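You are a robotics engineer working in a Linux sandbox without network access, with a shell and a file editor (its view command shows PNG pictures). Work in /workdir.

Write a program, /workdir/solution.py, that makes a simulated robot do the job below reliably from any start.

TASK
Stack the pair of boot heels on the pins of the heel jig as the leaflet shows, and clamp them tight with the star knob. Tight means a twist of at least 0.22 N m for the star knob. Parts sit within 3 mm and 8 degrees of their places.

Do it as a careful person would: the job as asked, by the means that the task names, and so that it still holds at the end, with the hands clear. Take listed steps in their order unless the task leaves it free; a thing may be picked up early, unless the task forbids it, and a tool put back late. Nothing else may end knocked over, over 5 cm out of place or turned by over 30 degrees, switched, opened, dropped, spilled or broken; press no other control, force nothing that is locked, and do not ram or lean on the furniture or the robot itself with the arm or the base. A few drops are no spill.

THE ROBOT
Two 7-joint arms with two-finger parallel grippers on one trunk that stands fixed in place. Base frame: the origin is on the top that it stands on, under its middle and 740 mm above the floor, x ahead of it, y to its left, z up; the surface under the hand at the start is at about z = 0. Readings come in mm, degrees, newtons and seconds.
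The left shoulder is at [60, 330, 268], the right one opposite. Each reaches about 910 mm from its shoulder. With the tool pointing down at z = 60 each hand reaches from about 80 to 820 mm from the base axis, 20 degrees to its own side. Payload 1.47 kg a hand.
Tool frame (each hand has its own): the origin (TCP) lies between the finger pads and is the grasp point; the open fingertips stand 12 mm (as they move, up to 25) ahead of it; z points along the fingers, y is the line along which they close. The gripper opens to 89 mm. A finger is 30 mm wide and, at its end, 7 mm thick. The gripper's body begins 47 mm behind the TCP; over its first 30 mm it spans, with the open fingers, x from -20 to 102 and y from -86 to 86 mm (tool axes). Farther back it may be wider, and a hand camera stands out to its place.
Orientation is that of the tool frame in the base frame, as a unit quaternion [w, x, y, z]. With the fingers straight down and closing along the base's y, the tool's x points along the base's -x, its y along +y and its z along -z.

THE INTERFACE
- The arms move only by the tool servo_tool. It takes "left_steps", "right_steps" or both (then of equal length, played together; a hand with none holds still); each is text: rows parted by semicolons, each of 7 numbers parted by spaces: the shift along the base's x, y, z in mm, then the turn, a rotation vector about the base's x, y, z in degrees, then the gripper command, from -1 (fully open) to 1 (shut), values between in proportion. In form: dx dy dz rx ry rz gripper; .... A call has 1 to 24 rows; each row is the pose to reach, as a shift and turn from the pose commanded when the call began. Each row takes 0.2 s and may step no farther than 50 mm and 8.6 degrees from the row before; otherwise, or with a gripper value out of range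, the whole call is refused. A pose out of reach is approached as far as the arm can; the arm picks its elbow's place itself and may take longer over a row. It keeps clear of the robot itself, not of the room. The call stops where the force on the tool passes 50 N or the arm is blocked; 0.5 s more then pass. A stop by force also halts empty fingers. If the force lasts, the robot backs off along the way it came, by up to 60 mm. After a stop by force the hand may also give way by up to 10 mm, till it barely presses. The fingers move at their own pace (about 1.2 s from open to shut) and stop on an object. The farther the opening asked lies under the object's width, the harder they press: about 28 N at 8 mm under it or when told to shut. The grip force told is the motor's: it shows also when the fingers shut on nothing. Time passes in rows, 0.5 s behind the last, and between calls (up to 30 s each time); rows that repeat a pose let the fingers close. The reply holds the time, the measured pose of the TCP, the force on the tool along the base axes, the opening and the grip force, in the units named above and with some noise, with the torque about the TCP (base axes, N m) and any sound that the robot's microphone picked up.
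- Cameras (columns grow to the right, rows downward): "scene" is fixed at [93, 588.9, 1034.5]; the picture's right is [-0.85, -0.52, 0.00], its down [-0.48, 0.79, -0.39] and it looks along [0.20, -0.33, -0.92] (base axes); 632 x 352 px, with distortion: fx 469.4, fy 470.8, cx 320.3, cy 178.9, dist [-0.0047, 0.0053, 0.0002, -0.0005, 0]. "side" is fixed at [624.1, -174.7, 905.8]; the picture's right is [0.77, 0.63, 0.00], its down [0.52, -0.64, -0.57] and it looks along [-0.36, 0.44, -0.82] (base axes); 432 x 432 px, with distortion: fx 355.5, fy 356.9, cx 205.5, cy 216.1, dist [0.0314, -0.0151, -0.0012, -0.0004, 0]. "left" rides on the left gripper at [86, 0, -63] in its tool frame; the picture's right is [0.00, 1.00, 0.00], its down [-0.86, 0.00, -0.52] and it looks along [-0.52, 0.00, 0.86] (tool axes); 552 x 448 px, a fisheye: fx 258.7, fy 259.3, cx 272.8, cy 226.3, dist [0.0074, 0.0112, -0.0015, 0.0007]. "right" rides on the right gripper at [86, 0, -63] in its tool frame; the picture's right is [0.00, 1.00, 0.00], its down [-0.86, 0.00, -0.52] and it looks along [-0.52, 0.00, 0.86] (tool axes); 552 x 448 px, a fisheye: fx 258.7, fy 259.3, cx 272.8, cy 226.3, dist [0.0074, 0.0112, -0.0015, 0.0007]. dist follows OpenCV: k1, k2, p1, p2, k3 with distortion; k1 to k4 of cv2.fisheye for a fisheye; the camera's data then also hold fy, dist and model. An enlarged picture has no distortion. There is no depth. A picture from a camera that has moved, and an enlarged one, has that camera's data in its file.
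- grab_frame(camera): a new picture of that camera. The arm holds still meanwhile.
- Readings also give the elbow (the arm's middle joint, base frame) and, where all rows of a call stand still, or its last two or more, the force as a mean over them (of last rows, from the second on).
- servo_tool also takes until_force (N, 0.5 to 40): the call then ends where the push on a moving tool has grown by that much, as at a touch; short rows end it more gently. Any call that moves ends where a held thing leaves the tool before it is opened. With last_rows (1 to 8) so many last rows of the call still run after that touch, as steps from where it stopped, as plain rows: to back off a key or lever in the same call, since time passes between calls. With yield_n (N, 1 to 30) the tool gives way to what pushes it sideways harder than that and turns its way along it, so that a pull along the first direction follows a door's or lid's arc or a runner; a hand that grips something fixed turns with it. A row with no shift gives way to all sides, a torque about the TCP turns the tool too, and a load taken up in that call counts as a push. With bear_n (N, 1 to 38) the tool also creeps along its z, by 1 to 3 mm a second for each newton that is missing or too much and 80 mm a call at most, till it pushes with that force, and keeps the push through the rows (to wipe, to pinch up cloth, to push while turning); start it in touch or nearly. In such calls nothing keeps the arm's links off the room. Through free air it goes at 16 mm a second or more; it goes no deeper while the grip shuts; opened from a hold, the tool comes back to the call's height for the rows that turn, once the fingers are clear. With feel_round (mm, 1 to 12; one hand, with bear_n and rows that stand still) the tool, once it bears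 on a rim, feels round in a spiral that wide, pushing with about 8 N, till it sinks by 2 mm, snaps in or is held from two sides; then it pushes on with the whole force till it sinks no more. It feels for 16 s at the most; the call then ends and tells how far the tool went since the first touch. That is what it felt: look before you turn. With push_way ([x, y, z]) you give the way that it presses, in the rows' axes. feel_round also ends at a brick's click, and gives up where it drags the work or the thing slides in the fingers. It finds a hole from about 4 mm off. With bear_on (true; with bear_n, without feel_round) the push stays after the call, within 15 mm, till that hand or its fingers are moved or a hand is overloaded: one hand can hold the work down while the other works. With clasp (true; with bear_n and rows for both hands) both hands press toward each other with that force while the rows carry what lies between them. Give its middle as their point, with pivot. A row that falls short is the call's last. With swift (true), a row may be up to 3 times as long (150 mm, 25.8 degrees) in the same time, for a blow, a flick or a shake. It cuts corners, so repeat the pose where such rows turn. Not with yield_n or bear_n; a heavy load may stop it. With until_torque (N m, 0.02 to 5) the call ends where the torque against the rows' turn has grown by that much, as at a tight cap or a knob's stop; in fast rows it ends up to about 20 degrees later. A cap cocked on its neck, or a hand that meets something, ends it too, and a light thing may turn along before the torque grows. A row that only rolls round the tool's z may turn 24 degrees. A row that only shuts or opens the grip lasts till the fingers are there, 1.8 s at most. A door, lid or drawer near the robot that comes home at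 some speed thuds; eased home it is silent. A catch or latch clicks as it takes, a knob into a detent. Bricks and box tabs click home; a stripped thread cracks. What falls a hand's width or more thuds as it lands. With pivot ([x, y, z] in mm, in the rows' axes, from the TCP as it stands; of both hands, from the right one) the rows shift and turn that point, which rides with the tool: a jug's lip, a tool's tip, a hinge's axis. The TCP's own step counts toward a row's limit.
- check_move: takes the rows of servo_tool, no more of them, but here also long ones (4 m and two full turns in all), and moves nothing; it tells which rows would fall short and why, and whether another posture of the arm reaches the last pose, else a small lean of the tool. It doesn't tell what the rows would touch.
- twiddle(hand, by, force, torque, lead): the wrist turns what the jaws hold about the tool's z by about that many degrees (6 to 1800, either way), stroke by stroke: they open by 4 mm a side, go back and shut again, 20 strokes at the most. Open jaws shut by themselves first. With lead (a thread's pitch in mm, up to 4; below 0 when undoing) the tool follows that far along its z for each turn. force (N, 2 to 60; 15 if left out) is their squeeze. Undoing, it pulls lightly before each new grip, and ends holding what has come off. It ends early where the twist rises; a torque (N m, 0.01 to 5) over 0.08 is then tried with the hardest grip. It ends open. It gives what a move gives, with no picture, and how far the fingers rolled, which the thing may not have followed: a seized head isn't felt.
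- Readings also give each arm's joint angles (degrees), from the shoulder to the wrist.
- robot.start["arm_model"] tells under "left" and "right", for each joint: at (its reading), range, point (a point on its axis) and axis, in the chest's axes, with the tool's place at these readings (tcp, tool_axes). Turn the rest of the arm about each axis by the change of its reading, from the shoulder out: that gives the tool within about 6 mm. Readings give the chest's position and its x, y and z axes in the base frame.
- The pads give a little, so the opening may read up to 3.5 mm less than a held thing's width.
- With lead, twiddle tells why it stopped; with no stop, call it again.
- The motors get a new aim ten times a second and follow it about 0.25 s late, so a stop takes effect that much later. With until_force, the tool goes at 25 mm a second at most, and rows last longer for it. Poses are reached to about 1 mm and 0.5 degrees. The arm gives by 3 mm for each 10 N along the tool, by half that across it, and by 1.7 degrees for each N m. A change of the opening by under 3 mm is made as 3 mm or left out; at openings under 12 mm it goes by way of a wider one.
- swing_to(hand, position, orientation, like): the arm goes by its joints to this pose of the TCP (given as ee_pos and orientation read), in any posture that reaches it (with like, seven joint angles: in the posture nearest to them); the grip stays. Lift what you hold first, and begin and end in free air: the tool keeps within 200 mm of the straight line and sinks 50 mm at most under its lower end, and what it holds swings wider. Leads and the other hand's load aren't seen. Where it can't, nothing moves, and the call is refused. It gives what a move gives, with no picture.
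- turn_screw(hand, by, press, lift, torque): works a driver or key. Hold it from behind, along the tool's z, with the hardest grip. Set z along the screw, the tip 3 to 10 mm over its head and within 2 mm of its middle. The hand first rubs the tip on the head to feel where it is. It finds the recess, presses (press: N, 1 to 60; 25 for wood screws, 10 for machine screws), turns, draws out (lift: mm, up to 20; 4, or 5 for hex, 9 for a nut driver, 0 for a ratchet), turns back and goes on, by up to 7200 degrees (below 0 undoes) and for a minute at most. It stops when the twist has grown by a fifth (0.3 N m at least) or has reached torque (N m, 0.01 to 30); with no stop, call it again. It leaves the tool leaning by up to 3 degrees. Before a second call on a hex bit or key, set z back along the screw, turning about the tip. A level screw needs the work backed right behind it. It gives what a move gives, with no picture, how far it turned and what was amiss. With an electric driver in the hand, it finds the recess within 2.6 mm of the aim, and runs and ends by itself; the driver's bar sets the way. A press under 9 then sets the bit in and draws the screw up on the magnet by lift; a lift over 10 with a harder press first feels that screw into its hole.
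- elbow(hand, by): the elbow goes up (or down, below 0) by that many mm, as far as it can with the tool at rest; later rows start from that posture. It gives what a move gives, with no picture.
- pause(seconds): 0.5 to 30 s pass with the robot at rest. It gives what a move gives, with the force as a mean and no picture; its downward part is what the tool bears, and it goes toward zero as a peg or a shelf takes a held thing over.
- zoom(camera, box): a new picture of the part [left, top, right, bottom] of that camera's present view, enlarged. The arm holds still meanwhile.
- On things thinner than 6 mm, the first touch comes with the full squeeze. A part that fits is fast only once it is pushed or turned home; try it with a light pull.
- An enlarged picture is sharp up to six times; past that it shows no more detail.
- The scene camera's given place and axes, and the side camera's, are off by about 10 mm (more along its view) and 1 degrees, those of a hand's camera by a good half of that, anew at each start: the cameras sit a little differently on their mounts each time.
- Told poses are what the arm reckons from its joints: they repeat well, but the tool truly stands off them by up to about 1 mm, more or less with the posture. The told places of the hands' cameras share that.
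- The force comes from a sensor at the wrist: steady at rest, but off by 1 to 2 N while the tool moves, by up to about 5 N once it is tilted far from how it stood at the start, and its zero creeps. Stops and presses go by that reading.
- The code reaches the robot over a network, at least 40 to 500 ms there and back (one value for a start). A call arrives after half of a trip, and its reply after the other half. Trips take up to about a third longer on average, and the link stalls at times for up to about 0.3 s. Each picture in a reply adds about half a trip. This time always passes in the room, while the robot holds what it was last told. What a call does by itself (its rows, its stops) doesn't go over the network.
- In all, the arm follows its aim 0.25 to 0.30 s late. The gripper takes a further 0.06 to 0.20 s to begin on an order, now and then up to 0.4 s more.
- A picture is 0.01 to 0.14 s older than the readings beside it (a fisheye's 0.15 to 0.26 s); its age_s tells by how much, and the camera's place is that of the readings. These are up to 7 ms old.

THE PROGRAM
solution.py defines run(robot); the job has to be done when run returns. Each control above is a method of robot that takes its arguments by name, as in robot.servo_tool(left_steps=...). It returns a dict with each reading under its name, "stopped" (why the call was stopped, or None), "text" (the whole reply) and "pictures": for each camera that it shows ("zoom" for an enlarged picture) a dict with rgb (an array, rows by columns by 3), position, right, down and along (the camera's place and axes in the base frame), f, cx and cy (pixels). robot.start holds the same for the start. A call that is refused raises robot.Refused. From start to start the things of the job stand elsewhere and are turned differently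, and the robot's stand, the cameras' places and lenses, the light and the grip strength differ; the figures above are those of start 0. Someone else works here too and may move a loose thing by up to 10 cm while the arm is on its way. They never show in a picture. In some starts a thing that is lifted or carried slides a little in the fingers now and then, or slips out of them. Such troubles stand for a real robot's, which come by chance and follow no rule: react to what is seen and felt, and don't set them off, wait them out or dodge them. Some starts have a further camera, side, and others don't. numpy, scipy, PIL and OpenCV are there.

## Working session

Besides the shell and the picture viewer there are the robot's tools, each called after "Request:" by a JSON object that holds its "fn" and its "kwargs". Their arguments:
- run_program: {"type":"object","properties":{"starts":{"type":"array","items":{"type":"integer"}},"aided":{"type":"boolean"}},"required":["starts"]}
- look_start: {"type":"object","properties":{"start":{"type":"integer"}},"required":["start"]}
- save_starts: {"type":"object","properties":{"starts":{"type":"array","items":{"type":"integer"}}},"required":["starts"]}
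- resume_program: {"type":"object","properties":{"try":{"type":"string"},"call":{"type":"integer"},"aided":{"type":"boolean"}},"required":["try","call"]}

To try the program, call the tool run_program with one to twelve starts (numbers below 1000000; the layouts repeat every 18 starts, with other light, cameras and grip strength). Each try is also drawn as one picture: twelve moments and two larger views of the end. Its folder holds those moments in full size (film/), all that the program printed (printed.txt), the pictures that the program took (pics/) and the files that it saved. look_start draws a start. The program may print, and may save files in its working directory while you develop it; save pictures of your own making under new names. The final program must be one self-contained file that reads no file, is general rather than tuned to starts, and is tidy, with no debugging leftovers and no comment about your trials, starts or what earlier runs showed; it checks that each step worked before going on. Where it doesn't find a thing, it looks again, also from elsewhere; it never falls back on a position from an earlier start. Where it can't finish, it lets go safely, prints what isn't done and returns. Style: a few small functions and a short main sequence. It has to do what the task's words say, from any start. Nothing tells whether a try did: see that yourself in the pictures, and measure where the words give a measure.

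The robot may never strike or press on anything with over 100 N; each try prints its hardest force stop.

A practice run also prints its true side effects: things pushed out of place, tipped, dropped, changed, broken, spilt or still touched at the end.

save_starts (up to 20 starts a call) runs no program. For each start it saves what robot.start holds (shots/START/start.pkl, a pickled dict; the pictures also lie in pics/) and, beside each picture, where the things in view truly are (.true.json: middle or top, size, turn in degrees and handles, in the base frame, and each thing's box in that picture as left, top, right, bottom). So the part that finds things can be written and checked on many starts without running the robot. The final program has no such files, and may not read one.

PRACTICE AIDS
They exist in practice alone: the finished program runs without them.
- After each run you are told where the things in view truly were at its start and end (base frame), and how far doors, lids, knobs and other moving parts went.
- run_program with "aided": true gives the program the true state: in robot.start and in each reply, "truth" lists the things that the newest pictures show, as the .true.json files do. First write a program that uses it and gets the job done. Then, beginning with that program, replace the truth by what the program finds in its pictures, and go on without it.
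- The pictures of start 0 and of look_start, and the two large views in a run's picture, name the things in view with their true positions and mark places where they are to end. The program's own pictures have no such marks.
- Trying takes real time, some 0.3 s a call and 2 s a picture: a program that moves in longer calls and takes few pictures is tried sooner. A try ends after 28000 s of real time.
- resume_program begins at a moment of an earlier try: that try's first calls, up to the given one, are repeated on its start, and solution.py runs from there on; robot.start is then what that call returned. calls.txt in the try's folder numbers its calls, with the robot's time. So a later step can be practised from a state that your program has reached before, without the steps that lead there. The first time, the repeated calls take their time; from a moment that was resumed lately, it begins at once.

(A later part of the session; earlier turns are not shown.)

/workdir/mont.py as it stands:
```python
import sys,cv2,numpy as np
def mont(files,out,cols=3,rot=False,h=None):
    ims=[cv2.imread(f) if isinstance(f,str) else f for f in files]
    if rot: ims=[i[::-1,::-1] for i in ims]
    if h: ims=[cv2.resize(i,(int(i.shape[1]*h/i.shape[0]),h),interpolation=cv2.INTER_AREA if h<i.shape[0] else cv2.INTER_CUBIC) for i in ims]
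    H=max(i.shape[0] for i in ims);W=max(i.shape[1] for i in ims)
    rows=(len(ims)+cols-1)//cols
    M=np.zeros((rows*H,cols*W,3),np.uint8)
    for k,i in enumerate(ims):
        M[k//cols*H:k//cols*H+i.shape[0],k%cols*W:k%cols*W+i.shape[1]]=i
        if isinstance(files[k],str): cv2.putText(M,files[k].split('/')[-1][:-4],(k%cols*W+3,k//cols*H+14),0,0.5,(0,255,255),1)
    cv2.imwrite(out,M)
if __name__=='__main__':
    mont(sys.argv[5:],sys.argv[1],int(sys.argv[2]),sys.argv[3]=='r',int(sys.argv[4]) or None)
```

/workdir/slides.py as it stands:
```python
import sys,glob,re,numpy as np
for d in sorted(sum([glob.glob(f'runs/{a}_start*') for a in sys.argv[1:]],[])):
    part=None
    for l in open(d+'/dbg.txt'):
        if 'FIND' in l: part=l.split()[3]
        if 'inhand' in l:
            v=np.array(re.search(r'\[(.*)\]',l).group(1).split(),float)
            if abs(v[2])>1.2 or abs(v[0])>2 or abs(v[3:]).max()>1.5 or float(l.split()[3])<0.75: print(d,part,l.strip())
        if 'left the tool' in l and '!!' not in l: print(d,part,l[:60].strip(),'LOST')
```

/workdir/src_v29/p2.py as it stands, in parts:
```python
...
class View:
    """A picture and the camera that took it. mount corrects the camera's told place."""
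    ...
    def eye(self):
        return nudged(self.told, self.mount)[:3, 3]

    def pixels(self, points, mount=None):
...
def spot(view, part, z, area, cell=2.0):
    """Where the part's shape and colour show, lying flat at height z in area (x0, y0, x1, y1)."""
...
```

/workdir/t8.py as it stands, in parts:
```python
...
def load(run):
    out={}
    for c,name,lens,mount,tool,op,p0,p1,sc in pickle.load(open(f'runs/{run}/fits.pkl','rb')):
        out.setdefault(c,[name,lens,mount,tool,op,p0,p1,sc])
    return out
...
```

Request:
{"fn": "run_program", "kwargs": {"starts": [36,37,38,39,40,41,42,43,44,45,46,47]}}

```text
start 36: the program ran to its end; ended at 763 s after 471 calls; force stops 0; side effects: none; picture: runs/029_start36/film.png
truly, at the start (base frame, mm): rubber top piece middle [264.0, 489.0, 25.0], turned -75.0 degrees; rubber top piece middle [166.0, -65.0, 25.0], turned -96.0 degrees; dark leather lift middle [206.0, 373.0, 24.0], turned -69.0 degrees; dark leather lift middle [181.0, 26.0, 24.0], turned -99.0 degrees; pale leather lift middle [176.0, 460.0, 24.0], turned -72.0 degrees; pale leather lift middle [257.0, -80.0, 24.0], turned -99.0 degrees; fibre seat lift middle [292.0, 402.0, 24.0], turned -72.0 degrees; fibre seat lift middle [271.0, 11.0, 24.0], turned -102.0 degrees; press plate middle [428.0, 125.0, 18.0], turned -120.0 degrees; brass spacer middle [487.0, -87.0, 5.0], turned 70.0 degrees; star knob middle [423.0, 280.0, 14.0], turned -68.0 degrees; wooden block middle [428.0, 125.0, 7.0], turned -120.0 degrees; lift board middle [218.0, -27.0, 11.0], turned -99.0 degrees; heel leaflet middle [620.0, 245.0, 133.0], turned -91.0 degrees; die spring middle [421.0, -202.0, 31.0], turned 90.0 degrees; hook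 punch middle [315.0, -202.0, 31.0], turned 90.0 degrees
truly, at the end (base frame, mm): rubber top piece middle [319.0, 233.0, 16.0], turned -89.0 degrees; rubber top piece middle [319.0, 147.0, 15.0], turned -90.0 degrees; dark leather lift middle [319.0, 233.0, 22.0], turned -89.0 degrees; dark leather lift middle [319.0, 147.0, 22.0], turned -91.0 degrees; pale leather lift middle [318.0, 233.0, 28.0], turned -89.0 degrees; pale leather lift middle [318.0, 147.0, 28.0], turned -91.0 degrees; fibre seat lift middle [318.0, 233.0, 34.0], turned -89.0 degrees; fibre seat lift middle [318.0, 147.0, 34.0], turned -89.0 degrees; press plate middle [318.0, 191.0, 41.0], turned -89.0 degrees; brass spacer middle [318.0, 191.0, 50.0], turned -126.0 degrees; star knob middle [318.0, 190.0, 68.0], turned -128.0 degrees
Looking again: the right arm stopped: stopped in row 4 (right hand): the held thing left the tool; the commanded pose is now the measured one.
Looking again: the star knob is not where it was seen.
Both heels are stacked and clamped tight.

start 37: the program ran to its end; ended at 774 s after 406 calls; force stops 0; side effects: none; picture: runs/029_start37/film.png
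truly, at the start (base frame, mm): rubber top piece middle [271.0, 580.0, 25.0], turned -105.0 degrees; rubber top piece middle [251.0, 19.0, 25.0], turned -79.0 degrees; dark leather lift middle [162.0, 509.0, 24.0], turned -99.0 degrees; dark leather lift middle [238.0, 110.0, 24.0], turned -82.0 degrees; pale leather lift middle [181.0, 599.0, 24.0], turned -102.0 degrees; pale leather lift middle [342.0, 32.0, 24.0], turned -82.0 degrees; fibre seat lift middle [252.0, 490.0, 24.0], turned -102.0 degrees; fibre seat lift middle [328.0, 123.0, 24.0], turned -85.0 degrees; press plate middle [393.0, 430.0, 18.0], turned -69.0 degrees; brass spacer middle [224.0, 395.0, 5.0], turned 86.0 degrees; star knob middle [547.0, 52.0, 14.0], turned 177.0 degrees; die spring middle [421.0, -102.0, 31.0], turned 90.0 degrees; hook punch middle [315.0, -102.0, 31.0], turned 90.0 degrees; lift board middle [289.0, 71.0, 11.0], turned -82.0 degrees; nylon collar middle [365.0, -102.0, 14.0], turned 90.0 degrees; eyelet punch middle [315.0, -146.0, 31.0], turned 90.0 degrees
truly, at the end (base frame, mm): rubber top piece middle [319.0, 333.0, 16.0], turned -90.0 degrees; rubber top piece middle [319.0, 247.0, 15.0], turned -90.0 degrees; dark leather lift middle [319.0, 333.0, 22.0], turned -90.0 degrees; dark leather lift middle [319.0, 247.0, 22.0], turned -90.0 degrees; pale leather lift middle [318.0, 333.0, 28.0], turned -90.0 degrees; pale leather lift middle [318.0, 247.0, 28.0], turned -90.0 degrees; fibre seat lift middle [318.0, 333.0, 34.0], turned -90.0 degrees; fibre seat lift middle [318.0, 247.0, 34.0], turned -90.0 degrees; press plate middle [318.0, 289.0, 41.0], turned -90.0 degrees; brass spacer middle [318.0, 289.0, 50.0], turned 67.0 degrees; star knob middle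 [318.0, 290.0, 68.0], turned -13.0 degrees
Stopped: the star knob did not come tight. Still to do: tighten the star knob.

start 38: the program ran to its end; ended at 786 s after 382 calls; force stops 0; side effects: none; picture: runs/029_start38/film.png
truly, at the start (base frame, mm): rubber top piece middle [263.0, 203.0, 25.0], turned -102.0 degrees; rubber top piece middle [260.0, -331.0, 25.0], turned -82.0 degrees; dark leather lift middle [157.0, 127.0, 24.0], turned -96.0 degrees; dark leather lift middle [252.0, -239.0, 24.0], turned -85.0 degrees; pale leather lift middle [171.0, 218.0, 24.0], turned -99.0 degrees; pale leather lift middle [351.0, -322.0, 24.0], turned -85.0 degrees; fibre seat lift middle [248.0, 113.0, 24.0], turned -99.0 degrees; fibre seat lift middle [343.0, -231.0, 24.0], turned -88.0 degrees; press plate middle [381.0, 13.0, 18.0], turned -68.0 degrees; brass spacer middle [116.0, -107.0, 5.0], turned -159.0 degrees; star knob middle [136.0, -26.0, 14.0], turned -125.0 degrees; heel leaflet middle [574.0, -60.0, 133.0], turned -88.0 degrees; wooden block middle [381.0, 13.0, 7.0], turned -68.0 degrees; lift board middle [209.0, 165.0, 11.0], turned -99.0 degrees; lift board middle [301.0, -281.0, 11.0], turned -85.0 degrees
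truly, at the end (base frame, mm): rubber top piece middle [269.0, -17.0, 16.0], turned -90.0 degrees; rubber top piece middle [268.0, -103.0, 15.0], turned -90.0 degrees; dark leather lift middle [269.0, -17.0, 22.0], turned -91.0 degrees; dark leather lift middle [269.0, -103.0, 22.0], turned -90.0 degrees; pale leather lift middle [269.0, -17.0, 28.0], turned -91.0 degrees; pale leather lift middle [268.0, -103.0, 28.0], turned -90.0 degrees; fibre seat lift middle [268.0, -17.0, 34.0], turned -90.0 degrees; fibre seat lift middle [269.0, -103.0, 34.0], turned -90.0 degrees; press plate middle [269.0, -59.0, 41.0], turned -89.0 degrees; brass spacer middle [267.0, -60.0, 50.0], turned -166.0 degrees; star knob middle [268.0, -60.0, 68.0], turned 145.0 degrees
Both heels are stacked and clamped tight.

start 39: the program ran to its end; ended at 801 s after 411 calls; force stops 0; side effects: none; picture: runs/029_start39/film.png
truly, at the start (base frame, mm): rubber top piece middle [340.0, 322.0, 25.0], turned -71.0 degrees; rubber top piece middle [196.0, -300.0, 25.0], turned -89.0 degrees; dark leather lift middle [289.0, 203.0, 24.0], turned -65.0 degrees; dark leather lift middle [200.0, -208.0, 24.0], turned -92.0 degrees; pale leather lift middle [254.0, 288.0, 24.0], turned -68.0 degrees; pale leather lift middle [288.0, -304.0, 24.0], turned -92.0 degrees; fibre seat lift middle [374.0, 236.0, 24.0], turned -68.0 degrees; fibre seat lift middle [291.0, -212.0, 24.0], turned -95.0 degrees; press plate middle [421.0, 41.0, 18.0], turned -86.0 degrees; brass spacer middle [434.0, -108.0, 5.0], turned 105.0 degrees; star knob middle [386.0, -171.0, 14.0], turned 179.0 degrees; heel leaflet middle [581.0, 39.0, 133.0], turned -88.0 degrees; wooden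 block middle [421.0, 41.0, 7.0], turned -86.0 degrees; lift board middle [314.0, 262.0, 11.0], turned -68.0 degrees; lift board middle [243.0, -256.0, 11.0], turned -92.0 degrees
truly, at the end (base frame, mm): rubber top piece middle [319.0, 33.0, 16.0], turned -90.0 degrees; rubber top piece middle [319.0, -53.0, 15.0], turned -90.0 degrees; dark leather lift middle [319.0, 33.0, 22.0], turned -90.0 degrees; dark leather lift middle [319.0, -53.0, 22.0], turned -90.0 degrees; pale leather lift middle [318.0, 33.0, 28.0], turned -90.0 degrees; pale leather lift middle [318.0, -53.0, 28.0], turned -90.0 degrees; fibre seat lift middle [318.0, 33.0, 34.0], turned -90.0 degrees; fibre seat lift middle [318.0, -53.0, 34.0], turned -90.0 degrees; press plate middle [319.0, -11.0, 41.0], turned -89.0 degrees; brass spacer middle [319.0, -10.0, 50.0], turned 9.0 degrees; star knob middle [318.0, -10.0, 68.0], turned 172.0 degrees
Both heels are stacked and clamped tight.

start 40: the program ran to its end; ended at 695 s after 398 calls; force stops 0; side effects: none; picture: runs/029_start40/film.png
truly, at the start (base frame, mm): rubber top piece middle [326.0, 260.0, 25.0], turned -101.0 degrees; rubber top piece middle [256.0, -321.0, 25.0], turned -96.0 degrees; dark leather lift middle [221.0, 182.0, 24.0], turned -95.0 degrees; dark leather lift middle [269.0, -230.0, 24.0], turned -99.0 degrees; pale leather lift middle [234.0, 273.0, 24.0], turned -98.0 degrees; pale leather lift middle [346.0, -335.0, 24.0], turned -99.0 degrees; fibre seat lift middle [312.0, 169.0, 24.0], turned -98.0 degrees; fibre seat lift middle [360.0, -244.0, 24.0], turned -102.0 degrees; press plate middle [387.0, -35.0, 18.0], turned -88.0 degrees; brass spacer middle [164.0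, -178.0, 5.0], turned -57.0 degrees; star knob middle [117.0, 58.0, 14.0], turned 27.0 degrees; wooden block middle [387.0, -35.0, 7.0], turned -88.0 degrees; heel leaflet middle [549.0, -102.0, 133.0], turned -90.0 degrees; lift board middle [273.0, 221.0, 11.0], turned -98.0 degrees; lift board middle [307.0, -282.0, 11.0], turned -99.0 degrees
truly, at the end (base frame, mm): rubber top piece middle [269.0, -17.0, 16.0], turned -90.0 degrees; rubber top piece middle [269.0, -103.0, 15.0], turned -90.0 degrees; dark leather lift middle [269.0, -17.0, 22.0], turned -90.0 degrees; dark leather lift middle [269.0, -103.0, 22.0], turned -90.0 degrees; pale leather lift middle [268.0, -17.0, 28.0], turned -89.0 degrees; pale leather lift middle [268.0, -103.0, 28.0], turned -90.0 degrees; fibre seat lift middle [268.0, -17.0, 34.0], turned -89.0 degrees; fibre seat lift middle [268.0, -103.0, 34.0], turned -90.0 degrees; press plate middle [267.0, -60.0, 41.0], turned -90.0 degrees; brass spacer middle [268.0, -60.0, 50.0], turned -105.0 degrees; star knob middle [268.0, -60.0, 68.0], turned -96.0 degrees
Looking again: the brass spacer is not where it was seen.
Both heels are stacked and clamped tight.

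start 41: the program ran to its end; ended at 796 s after 403 calls; force stops 0; side effects: none; picture: runs/029_start41/film.png
truly, at the start (base frame, mm): rubber top piece middle [303.0, 349.0, 25.0], turned -90.0 degrees; rubber top piece middle [173.0, -207.0, 25.0], turned -82.0 degrees; dark leather lift middle [217.0, 252.0, 24.0], turned -84.0 degrees; dark leather lift middle [164.0, -116.0, 24.0], turned -85.0 degrees; pale leather lift middle [211.0, 344.0, 24.0], turned -87.0 degrees; pale leather lift middle [264.0, -200.0, 24.0], turned -85.0 degrees; fibre seat lift middle [308.0, 258.0, 24.0], turned -87.0 degrees; fibre seat lift middle [256.0, -108.0, 24.0], turned -88.0 degrees; press plate middle [427.0, 119.0, 18.0], turned -112.0 degrees; brass spacer middle [507.0, -156.0, 5.0], turned -145.0 degrees; star knob middle [357.0, -56.0, 14.0], turned 123.0 degrees; heel leaflet middle [619.0, 105.0, 133.0], turned -91.0 degrees; wooden block middle [427.0, 119.0, 7.0], turned -112.0 degrees; lift board middle [260.0, 301.0, 11.0], turned -87.0 degrees; lift board middle [214.0, -158.0, 11.0], turned -85.0 degrees
truly, at the end (base frame, mm): rubber top piece middle [319.0, 133.0, 16.0], turned -90.0 degrees; rubber top piece middle [319.0, 47.0, 15.0], turned -90.0 degrees; dark leather lift middle [319.0, 133.0, 22.0], turned -90.0 degrees; dark leather lift middle [318.0, 47.0, 22.0], turned -90.0 degrees; pale leather lift middle [318.0, 133.0, 28.0], turned -90.0 degrees; pale leather lift middle [319.0, 47.0, 28.0], turned -91.0 degrees; fibre seat lift middle [318.0, 133.0, 34.0], turned -90.0 degrees; fibre seat lift middle [318.0, 47.0, 34.0], turned -91.0 degrees; press plate middle [318.0, 90.0, 41.0], turned -90.0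 degrees; brass spacer middle [319.0, 90.0, 50.0], turned 104.0 degrees; star knob middle [318.0, 90.0, 68.0], turned 114.0 degrees
Both heels are stacked and clamped tight.

start 42: the program ran to its end; ended at 676 s after 382 calls; force stops 0; side effects: none; picture: runs/029_start42/film.png
truly, at the start (base frame, mm): rubber top piece middle [241.0, 232.0, 25.0], turned -89.0 degrees; rubber top piece middle [191.0, -315.0, 25.0], turned -102.0 degrees; dark leather lift middle [156.0, 134.0, 24.0], turned -83.0 degrees; dark leather lift middle [214.0, -226.0, 24.0], turned -105.0 degrees; pale leather lift middle [149.0, 226.0, 24.0], turned -86.0 degrees; pale leather lift middle [280.0, -338.0, 24.0], turned -105.0 degrees; fibre seat lift middle [247.0, 141.0, 24.0], turned -86.0 degrees; fibre seat lift middle [303.0, -249.0, 24.0], turned -108.0 degrees; press plate middle [370.0, 2.0, 18.0], turned -64.0 degrees; brass spacer middle [418.0, -119.0, 5.0], turned -42.0 degrees; star knob middle [407.0, -199.0, 14.0], turned 15.0 degrees; heel leaflet middle [569.0, -97.0, 133.0], turned -91.0 degrees; wooden block middle [370.0, 2.0, 7.0], turned -64.0 degrees; lift board middle [198.0, 183.0, 11.0], turned -86.0 degrees; lift board middle [247.0, -282.0, 11.0], turned -105.0 degrees
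truly, at the end (base frame, mm): rubber top piece middle [269.0, -17.0, 16.0], turned -90.0 degrees; rubber top piece middle [269.0, -103.0, 15.0], turned -90.0 degrees; dark leather lift middle [269.0, -17.0, 22.0], turned -89.0 degrees; dark leather lift middle [269.0, -103.0, 22.0], turned -90.0 degrees; pale leather lift middle [268.0, -17.0, 28.0], turned -89.0 degrees; pale leather lift middle [268.0, -103.0, 28.0], turned -90.0 degrees; fibre seat lift middle [268.0, -17.0, 34.0], turned -91.0 degrees; fibre seat lift middle [268.0, -103.0, 34.0], turned -90.0 degrees; press plate middle [268.0, -61.0, 41.0], turned -90.0 degrees; brass spacer middle [269.0, -61.0, 50.0], turned -165.0 degrees; star knob middle [268.0, -60.0, 68.0], turned -157.0 degrees
Both heels are stacked and clamped tight.

start 43: the program ran to its end; ended at 723 s after 406 calls; force stops 0; side effects: none; picture: runs/029_start43/film.png
truly, at the start (base frame, mm): rubber top piece middle [274.0, 412.0, 25.0], turned -80.0 degrees; rubber top piece middle [351.0, -188.0, 25.0], turned -63.0 degrees; dark leather lift middle [205.0, 301.0, 24.0], turned -74.0 degrees; dark leather lift middle [313.0, -104.0, 24.0], turned -66.0 degrees; pale leather lift middle [184.0, 390.0, 24.0], turned -77.0 degrees; pale leather lift middle [434.0, -150.0, 24.0], turned -66.0 degrees; fibre seat lift middle [294.0, 322.0, 24.0], turned -77.0 degrees; fibre seat lift middle [396.0, -66.0, 24.0], turned -69.0 degrees; press plate middle [430.0, 147.0, 18.0], turned -81.0 degrees; brass spacer middle [187.0, -22.0, 5.0], turned 9.0 degrees; star knob middle [443.0, 311.0, 14.0], turned -156.0 degrees; heel leaflet middle [616.0, 104.0, 133.0], turned -92.0 degrees; wooden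 block middle [430.0, 147.0, 7.0], turned -81.0 degrees; lift board middle [373.0, -127.0, 11.0], turned -66.0 degrees; lift board middle [239.0, 356.0, 11.0], turned -77.0 degrees; die spring middle [421.0, -302.0, 31.0], turned 90.0 degrees
truly, at the end (base frame, mm): rubber top piece middle [319.0, 133.0, 16.0], turned -90.0 degrees; rubber top piece middle [319.0, 47.0, 15.0], turned -90.0 degrees; dark leather lift middle [319.0, 133.0, 22.0], turned -90.0 degrees; dark leather lift middle [319.0, 47.0, 22.0], turned -91.0 degrees; pale leather lift middle [318.0, 133.0, 28.0], turned -90.0 degrees; pale leather lift middle [318.0, 46.0, 28.0], turned -90.0 degrees; fibre seat lift middle [318.0, 133.0, 34.0], turned -90.0 degrees; fibre seat lift middle [318.0, 47.0, 34.0], turned -90.0 degrees; press plate middle [318.0, 91.0, 41.0], turned -90.0 degrees; brass spacer middle [317.0, 89.0, 50.0], turned -16.0 degrees; star knob middle [318.0, 90.0, 68.0], turned -135.0 degrees
Both heels are stacked and clamped tight.

start 44: the program ran to its end; ended at 722 s after 389 calls; force stops 0; side effects: none; picture: runs/029_start44/film.png
truly, at the start (base frame, mm): rubber top piece middle [307.0, 219.0, 25.0], turned -95.0 degrees; rubber top piece middle [227.0, -329.0, 25.0], turned -87.0 degrees; dark leather lift middle [212.0, 131.0, 24.0], turned -89.0 degrees; dark leather lift middle [226.0, -237.0, 24.0], turned -90.0 degrees; pale leather lift middle [215.0, 223.0, 24.0], turned -92.0 degrees; pale leather lift middle [319.0, -329.0, 24.0], turned -90.0 degrees; fibre seat lift middle [303.0, 127.0, 24.0], turned -92.0 degrees; fibre seat lift middle [318.0, -237.0, 24.0], turned -93.0 degrees; press plate middle [406.0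, -27.0, 18.0], turned -93.0 degrees; brass spacer middle [401.0, -263.0, 5.0], turned 143.0 degrees; star knob middle [142.0, 11.0, 14.0], turned 29.0 degrees; heel leaflet middle [582.0, -60.0, 133.0], turned -90.0 degrees; wooden block middle [406.0, -27.0, 7.0], turned -93.0 degrees; lift board middle [259.0, 175.0, 11.0], turned -92.0 degrees; lift board middle [272.0, -283.0, 11.0], turned -90.0 degrees
truly, at the end (base frame, mm): rubber top piece middle [269.0, -17.0, 16.0], turned -90.0 degrees; rubber top piece middle [269.0, -103.0, 15.0], turned -90.0 degrees; dark leather lift middle [269.0, -17.0, 22.0], turned -90.0 degrees; dark leather lift middle [269.0, -103.0, 22.0], turned -90.0 degrees; pale leather lift middle [268.0, -17.0, 28.0], turned -90.0 degrees; pale leather lift middle [268.0, -103.0, 28.0], turned -90.0 degrees; fibre seat lift middle [268.0, -17.0, 34.0], turned -90.0 degrees; fibre seat lift middle [268.0, -103.0, 34.0], turned -90.0 degrees; press plate middle [268.0, -61.0, 41.0], turned -90.0 degrees; brass spacer middle [267.0, -60.0, 50.0], turned 45.0 degrees; star knob middle [268.0, -60.0, 68.0], turned -8.0 degrees
Both heels are stacked and clamped tight.

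start 45: the program ran to its end; ended at 731 s after 438 calls; force stops 0; side effects: none; picture: runs/029_start45/film.png
truly, at the start (base frame, mm): rubber top piece middle [411.0, 314.0, 25.0], turned -93.0 degrees; rubber top piece middle [232.0, -262.0, 25.0], turned -98.0 degrees; dark leather lift middle [319.0, 222.0, 24.0], turned -87.0 degrees; dark leather lift middle [250.0, -171.0, 24.0], turned -101.0 degrees; pale leather lift middle [319.0, 314.0, 24.0], turned -90.0 degrees; pale leather lift middle [322.0, -279.0, 24.0], turned -101.0 degrees; fibre seat lift middle [410.0, 222.0, 24.0], turned -90.0 degrees; fibre seat lift middle [339.0, -189.0, 24.0], turned -104.0 degrees; press plate middle [416.0, 82.0, 18.0], turned -85.0 degrees; brass spacer middle [90.0, 181.0, 5.0], turned 82.0 degrees; star knob middle [455.0, -52.0, 14.0], turned 68.0 degrees; heel leaflet middle [612.0, -63.0, 133.0], turned -93.0 degrees; wooden block middle [416.0, 82.0, 7.0], turned -85.0 degrees; lift board middle [364.0, 268.0, 11.0], turned -90.0 degrees; lift board middle [285.0, -225.0, 11.0], turned -101.0 degrees
truly, at the end (base frame, mm): rubber top piece middle [319.0, 33.0, 16.0], turned -90.0 degrees; rubber top piece middle [319.0, -53.0, 15.0], turned -90.0 degrees; dark leather lift middle [319.0, 33.0, 22.0], turned -90.0 degrees; dark leather lift middle [319.0, -53.0, 22.0], turned -90.0 degrees; pale leather lift middle [318.0, 33.0, 28.0], turned -89.0 degrees; pale leather lift middle [318.0, -53.0, 28.0], turned -90.0 degrees; fibre seat lift middle [318.0, 33.0, 34.0], turned -89.0 degrees; fibre seat lift middle [318.0, -53.0, 34.0], turned -90.0 degrees; press plate middle [318.0, -10.0, 41.0], turned -90.0 degrees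; brass spacer middle [318.0, -11.0, 50.0], turned -171.0 degrees; star knob middle [318.0, -10.0, 68.0], turned -129.0 degrees
Looking again: the right arm stopped: stopped in row 2 (right hand): the held thing left the tool; the commanded pose is now the measured one.
Both heels are stacked and clamped tight.

start 46: the program ran to its end; ended at 777 s after 470 calls; force stops 0; side effects: none; picture: runs/029_start46/film.png
truly, at the start (base frame, mm): rubber top piece middle [312.0, 330.0, 25.0], turned -68.0 degrees; rubber top piece middle [350.0, -296.0, 25.0], turned -74.0 degrees; dark leather lift middle [268.0, 208.0, 24.0], turned -62.0 degrees; dark leather lift middle [329.0, -206.0, 24.0], turned -77.0 degrees; pale leather lift middle [229.0, 291.0, 24.0], turned -65.0 degrees; pale leather lift middle [439.0, -275.0, 24.0], turned -77.0 degrees; fibre seat lift middle [351.0, 247.0, 24.0], turned -65.0 degrees; fibre seat lift middle [418.0, -185.0, 24.0], turned -80.0 degrees; press plate middle [436.0, 33.0, 18.0], turned -92.0 degrees; brass spacer middle [496.0, -56.0, 5.0], turned 159.0 degrees; star knob middle [91.0, -201.0, 14.0], turned -58.0 degrees; wooden block middle [436.0, 33.0, 7.0], turned -92.0 degrees; heel leaflet middle [626.0, -19.0, 133.0], turned -90.0 degrees; lift board middle [290.0, 269.0, 11.0], turned -65.0 degrees; lift board middle [384.0, -241.0, 11.0], turned -77.0 degrees
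truly, at the end (base frame, mm): rubber top piece middle [319.0, 33.0, 16.0], turned -90.0 degrees; rubber top piece middle [319.0, -53.0, 15.0], turned -90.0 degrees; dark leather lift middle [319.0, 33.0, 22.0], turned -90.0 degrees; dark leather lift middle [319.0, -53.0, 22.0], turned -89.0 degrees; pale leather lift middle [318.0, 33.0, 28.0], turned -90.0 degrees; pale leather lift middle [318.0, -53.0, 28.0], turned -89.0 degrees; fibre seat lift middle [318.0, 33.0, 34.0], turned -90.0 degrees; fibre seat lift middle [318.0, -53.0, 34.0], turned -90.0 degrees; press plate middle [318.0, -11.0, 41.0], turned -90.0 degrees; brass spacer middle [319.0, -10.0, 50.0], turned 36.0 degrees; star knob middle [318.0, -10.0, 68.0], turned -128.0 degrees
Looking again: the star knob is not where it was seen.
Looking again: the right arm stopped: stopped in row 4 (right hand): the held thing left the tool; the commanded pose is now the measured one.
Both heels are stacked and clamped tight.

start 47: the program ran to its end; ended at 754 s after 417 calls; force stops 0; side effects: none; picture: runs/029_start47/film.png
truly, at the start (base frame, mm): rubber top piece middle [460.0, 394.0, 25.0], turned -99.0 degrees; rubber top piece middle [163.0, -102.0, 25.0], turned -116.0 degrees; dark leather lift middle [359.0, 311.0, 24.0], turned -93.0 degrees; dark leather lift middle [208.0, -22.0, 24.0], turned -119.0 degrees; pale leather lift middle [368.0, 403.0, 24.0], turned -96.0 degrees; pale leather lift middle [243.0, -147.0, 24.0], turned -119.0 degrees; fibre seat lift middle [450.0, 302.0, 24.0], turned -96.0 degrees; fibre seat lift middle [288.0, -67.0, 24.0], turned -122.0 degrees; press plate middle [437.0, 154.0, 18.0], turned -96.0 degrees; brass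 spacer middle [126.0, 201.0, 5.0], turned -66.0 degrees; star knob middle [466.0, -26.0, 14.0], turned -96.0 degrees; heel leaflet middle [632.0, 90.0, 133.0], turned -90.0 degrees; lift board middle [409.0, 353.0, 11.0], turned -96.0 degrees; wooden block middle [437.0, 154.0, 7.0], turned -96.0 degrees; lift board middle [225.0, -84.0, 11.0], turned -119.0 degrees; die spring middle [421.0, -302.0, 31.0], turned 90.0 degrees
truly, at the end (base frame, mm): rubber top piece middle [319.0, 133.0, 16.0], turned -90.0 degrees; rubber top piece middle [319.0, 47.0, 15.0], turned -90.0 degrees; dark leather lift middle [319.0, 133.0, 22.0], turned -91.0 degrees; dark leather lift middle [319.0, 47.0, 22.0], turned -90.0 degrees; pale leather lift middle [318.0, 133.0, 28.0], turned -90.0 degrees; pale leather lift middle [318.0, 47.0, 28.0], turned -90.0 degrees; fibre seat lift middle [318.0, 133.0, 34.0], turned -90.0 degrees; fibre seat lift middle [318.0, 47.0, 34.0], turned -90.0 degrees; press plate middle [317.0, 90.0, 41.0], turned -90.0 degrees; brass spacer middle [317.0, 90.0, 50.0], turned 73.0 degrees; star knob middle [318.0, 90.0, 68.0], turned 110.0 degrees
Both heels are stacked and clamped tight.
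```

```bash
cd /workdir; sed -n '/FIND star/,$p' runs/029_start37/dbg.txt | cut -c1-190 | tail -32; for d in runs/029_*; do echo $d $(grep -E 'twi' $d/dbg.txt | awk '/twiddle/{printf "R%s z%s ",$4,$7} /twist /{printf "T%.2f ",$4}') $(tail -1 $d/dbg.txt | awk '{print "elb",$7}'); done; python slides.py 029 | cut -c1-120
```

```text
355   492 FIND star knob 0.76 [546.    49.98   0.  ] 0
357   496   plan right cost 93 w 40.5 head 180 tilt 0 seat 60
362   504   exam 0.95 [545.7   51.24  -0.14] [-0.3   1.25 -0.14  0.    0.   -2.89] lean 0
364   509   feel left [-0.   -0.54  0.72] F [-0.2  0.5  0.1]
366   510   exam 0.91 [545.87  51.26  -0.4 ] [ 0.17  0.03 -0.27  0.    0.    0.12] lean 0
371   518   feel left [ 0.53 -0.36  0.68] F [-0.4  0.7  0.3]
373   520   grasp w 40.0
378   529   jig 0.53 [ 1.11 -0.26  0.94  0.    0.    0.09]
381   532   inhand 0.92 [ 0.13 -1.86  0.68 -0.08  1.23  0.36] w 40.0
386   538   feel left [-0.82  0.71  0.34] F [-1.9  0.9  1.6]
391   543   seated True 0.93 [-0.27 -0.04  0.63 -0.51  0.21 -0.55]
393   544   exam 0.96 [317.43 290.55  62.19] [-0.41  0.04  0.69  0.    0.   -0.42] lean 0
395   548   feel left [-0.19  0.29 -0.22] F [-0.4  0.4  0. ]
396   616     twiddle 1070.0 [317.4, 290.4, 90.9]
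397   680     twiddle 890.0 [318.4, 290.2, 89.9]
398   716     twiddle 259.0 [318.6, 290.2, 89.0]
398   716     stopped: the twist at the wrist rose to the torque asked for
399   729     twiddle 1.0 [318.8, 290.4, 89.0]
399   729     stopped: the twist at the wrist rose to the torque asked for
400   742     twiddle 1.0 [319.1, 290.7, 89.2]
400   742     stopped: the twist at the wrist rose to the torque asked for
401   754     twiddle 1.0 [319.5, 291.0, 89.3]
401   754     stopped: the twist at the wrist rose to the torque asked for
402   767     twiddle 1.0 [319.9, 291.3, 89.3]
402   767     stopped: the twist at the wrist rose to the torque asked for
402   767   !! clamp the star knob did not come tight
406   774 END max left elbow 381.0
runs/029_start36 R1080.0 z90.0] R900.0 z87.4] R232.0 z87.0] T0.00 T0.52 elb 387.1
runs/029_start37 R1070.0 z90.9] R890.0 z89.9] R259.0 z89.0] T0.00 R1.0 z89.0] T0.00 R1.0 z89.2] T0.00 R1.0 z89.3] T0.00 R1.0 z89.3] T0.00 elb 381.0
runs/029_start38 R1110.0 z89.6] R900.0 z87.0] R207.0 z86.8] T0.00 T0.62 elb 306.8
runs/029_start39 R1060.0 z88.9] R900.0 z86.2] R257.0 z85.4] T0.00 T0.54 elb 333.1
runs/029_start40 R1060.0 z89.6] R950.0 z86.7] R206.0 z86.3] T0.00 T0.61 elb 308.0
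runs/029_start41 R1060.0 z89.4] R900.0 z85.6] R257.0 z85.5] T0.00 T0.48 elb 381.9
runs/029_start42 R1110.0 z90.2] R900.0 z88.4] R206.0 z88.6] T0.00 T0.51 elb 360.9
runs/029_start43 R1030.0 z90.2] R910.0 z88.2] R282.0 z87.1] T0.00 T0.46 elb 381.0
runs/029_start44 R1070.0 z89.3] R940.0 z85.2] R206.0 z84.6] T0.00 T0.34 elb 312.9
runs/029_start45 R1060.0 z88.5] R900.0 z85.1] R256.0 z83.5] T0.00 T0.48 elb 331.1
runs/029_start46 R1060.0 z88.0] R900.0 z86.1] R256.0 z84.9] T0.00 T0.49 elb 327.0
runs/029_start47 R1060.0 z90.5] R900.0 z88.5] R257.0 z88.3] T0.00 T0.31 elb 382.1
runs/029_start36 brass 341   428     stopped: stopped in row 4 (right hand): the he LOST
runs/029_start38 pale 168   267   inhand 0.95 [-4.26 -0.45 -1.06 -0.33 -1.97  0.01] w 53.9
runs/029_start38 press 294   455   inhand 0.90 [-0.44  1.48 -2.47  0.32 -0.13  0.05] w 51.9
runs/029_start39 pale 220   341   inhand 0.88 [-5.09  0.38 -1.32 -0.01 -1.96  0.2 ] w 54.0
runs/029_start40 press 287   356   inhand 0.84 [-0.07  0.46 -4.2   0.25 -0.03 -0.17] w 51.8
runs/029_start41 press 315   494   inhand 0.93 [ 1.72  0.61 -4.46  0.2   0.36  0.05] w 52.0
runs/029_start41 brass 346   545   inhand 0.99 [ 0.22 -0.41 -2.55 -0.35  0.22  0.16] w 23.2
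runs/029_start45 brass 339   434     stopped: stopped in row 2 (right hand): the he LOST
runs/029_start45 star 409   528   inhand 0.79 [-1.34  1.57  0.55  1.81  0.49  1.34] w 40.1
runs/029_start46 pale 221   288   inhand 0.88 [-4.92  0.62 -1.   -0.09 -1.52  0.12] w 54.1
runs/029_start46 brass 356   452   inhand 0.99 [-2.42  0.55  0.2   0.14  0.16 -0.19] w 24.1
runs/029_start46 star 403   518     stopped: stopped in row 4 (right hand): the he LOST
```

```bash
cd /workdir; cat > t10.py <<'EOF'
from t8 import *
import json,os
from mont import mont
def pics(run,lo,hi):
    out=[]
    for f in sorted(glob.glob(f'runs/{run}/pics/*_*.json')):
        n=int(os.path.basename(f).split('_')[0])
        if lo<=n<=hi and ('right' in f or 'left' in f) and 'true' not in f:
            j=json.load(open(f)); j['rgb']=cv2.imread(f[:-5]+'.png')[:,:,::-1].copy(); out.append((n,f,j))
    return out
if __name__=='__main__':
    ims=[]
    for run,lo,hi,p,m in (('027_start32',556,585,(85,-83,14),None),('027_start30',496,520,(432,-83,14),None)):
        for n,f,j in pics(run,lo,hi)[:5]:
            v=S.View(j); q=v.pixels(np.array([p],float))[0]
            sp=[s for s in S.spot(v,S.KNOB,0,(40,v.eye[1]-400,620,v.eye[1]+400))]
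            print(run,n,v.eye.round(),q.round(),[(k,round(s.score,2),s.pose[:2,3].round()) for k,s in enumerate(sp) if np.hypot(*(s.pose[:2,3]-p[:2]))<40])
            ims.append(cv2.resize(cv2.getRectSubPix(np.ascontiguousarray(j['rgb'][:,:,::-1]),(70,70),(float(q[0]),float(q[1]))),(280,280),interpolation=cv2.INTER_CUBIC))
    mont(ims,'v/a.png',5)
EOF
python t10.py
```

```text
Traceback (most recent call last):
  File "/workdir/t10.py", line 19, in <module>
    mont(ims,'v/a.png',5)
    ~~~~^^^^^^^^^^^^^^^^^
  File "/workdir/mont.py", line 6, in mont
    H=max(i.shape[0] for i in ims);W=max(i.shape[1] for i in ims)
ValueError: max() iterable argument is empty
```

View /workdir/v/a.png

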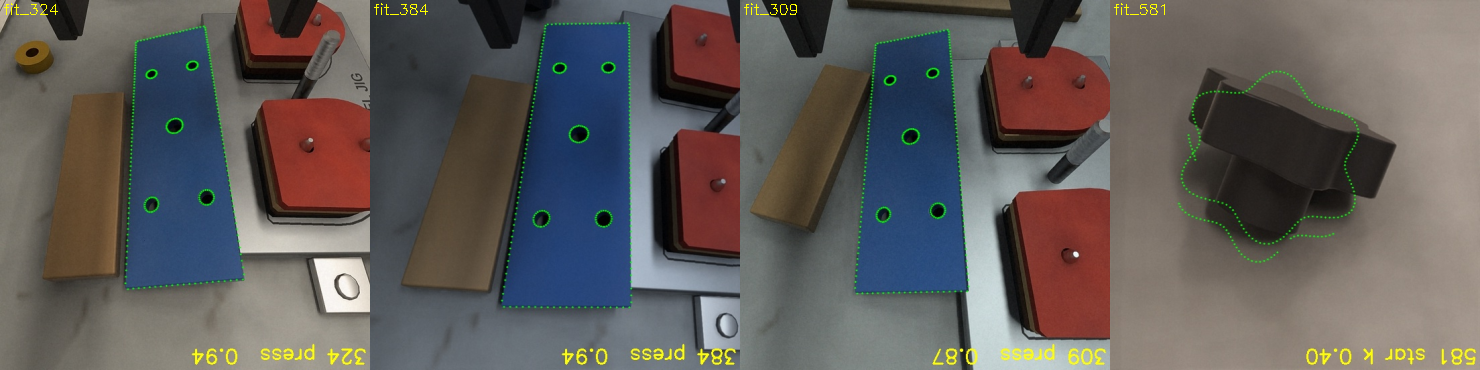

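```bash
cd /workdir; ls runs/027_start32/pics | wc -l; ls runs/027_start32/pics | tail -6 | tr '\n' ' '; ls runs/027_start30/pics | tail -4 | tr '\n' ' '; sed -n '/DROP star/,$p' runs/027_start32/dbg.txt | cut -c1-100 | head -8; cat src/collect.py | head -30; du -sh runs; df -h /workdir | tail -1
```

```text
270
659_right.json 659_right.png 661_right.json 661_right.png 663_right.json 663_right.png 708_right.json 708_right.png 710_right.json 710_right.png 552   697 DROP star knob over [263.15 -59.56  86.66]
561   707   seated False 0.35 [ 0.27  0.89 -0.29  2.14 -1.41  3.63]
571   721 survey ['right']
571   721 survey ['right', 'left']
581   737 survey ['right']
581   737 survey ['right', 'left']
600   765 survey ['right']
600   765 survey ['right', 'left']


import pickle, time
def run(robot):
    np.set_printoptions(precision=2, suppress=True, linewidth=200)
    bench = Bench(robot)
    log = []
    look = Hand.look
    def logged(self, p=None):
        v = look(self, p); log.append((self.side, v.lens, v.tool, v.opening)); return v
    Hand.look = logged
    read = Hand.read
    ys = [0]
    def rd(self, reply):
        ys.append(reply['left_elbow'][1]); return read(self, reply)
    Hand.read = rd
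    try:
        find_jig(bench)
        if bench.jig[1, 3] > -25:
            survey(bench, bench.hands[1])
    except Trouble as t:
        print(t)
    for h in bench.hands:
        if h.jig is not None: print(h.side, h.mount, h.jig[:2, 3], round(yaw_of(h.jig), 2), end=' | ')
    print('elbow', max(ys))
    pickle.dump((log, {h.side: (h.mount, h.jig) for h in bench.hands}), open('log.pkl', 'wb'))
3.9G	runs
/dev/vda        252G  5.3G   76G   7% /
```

```bash
cd /workdir; sed -i "s/('027_start32',556,585,/('027_start32',0,9999,/; s/('027_start30',496,520,/('027_start30',0,9999,/; s/pics(run,lo,hi)\[:5\]/pics(run,lo,hi)[-15:-10]/" t10.py; python t10.py
```

```text
027_start32 624 [ 311. -415.  353.] [389. 282.] [(0, np.float32(0.56), array([ 96., -93.]))]
027_start32 626 [ 310. -242.  352.] [105.  -5.] []
027_start32 628 [280. -13. 353.] [136. 145.] [(0, np.float32(0.67), array([ 98., -81.]))]
027_start32 630 [280. 217. 353.] [167. 270.] [(0, np.float32(0.55), array([ 94., -71.]))]
027_start32 632 [323.  85. 352.] [469.  92.] [(0, np.float32(0.56), array([108., -67.]))]
027_start30 677 [324.  85. 353.] [264. -60.] []
027_start30 680 [310. 415. 353.] [326. 336.] []
027_start30 682 [365. 263. 353.] [ 400. -102.] []
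027_start30 685 [ 381. -416.  353.] [245. 286.] [(0, np.float32(0.46), array([ 436., -108.])), (1, np.float32(0.42), array([434., -90.]))]
027_start30 687 [ 381. -243.  353.] [314. -32.] []
```

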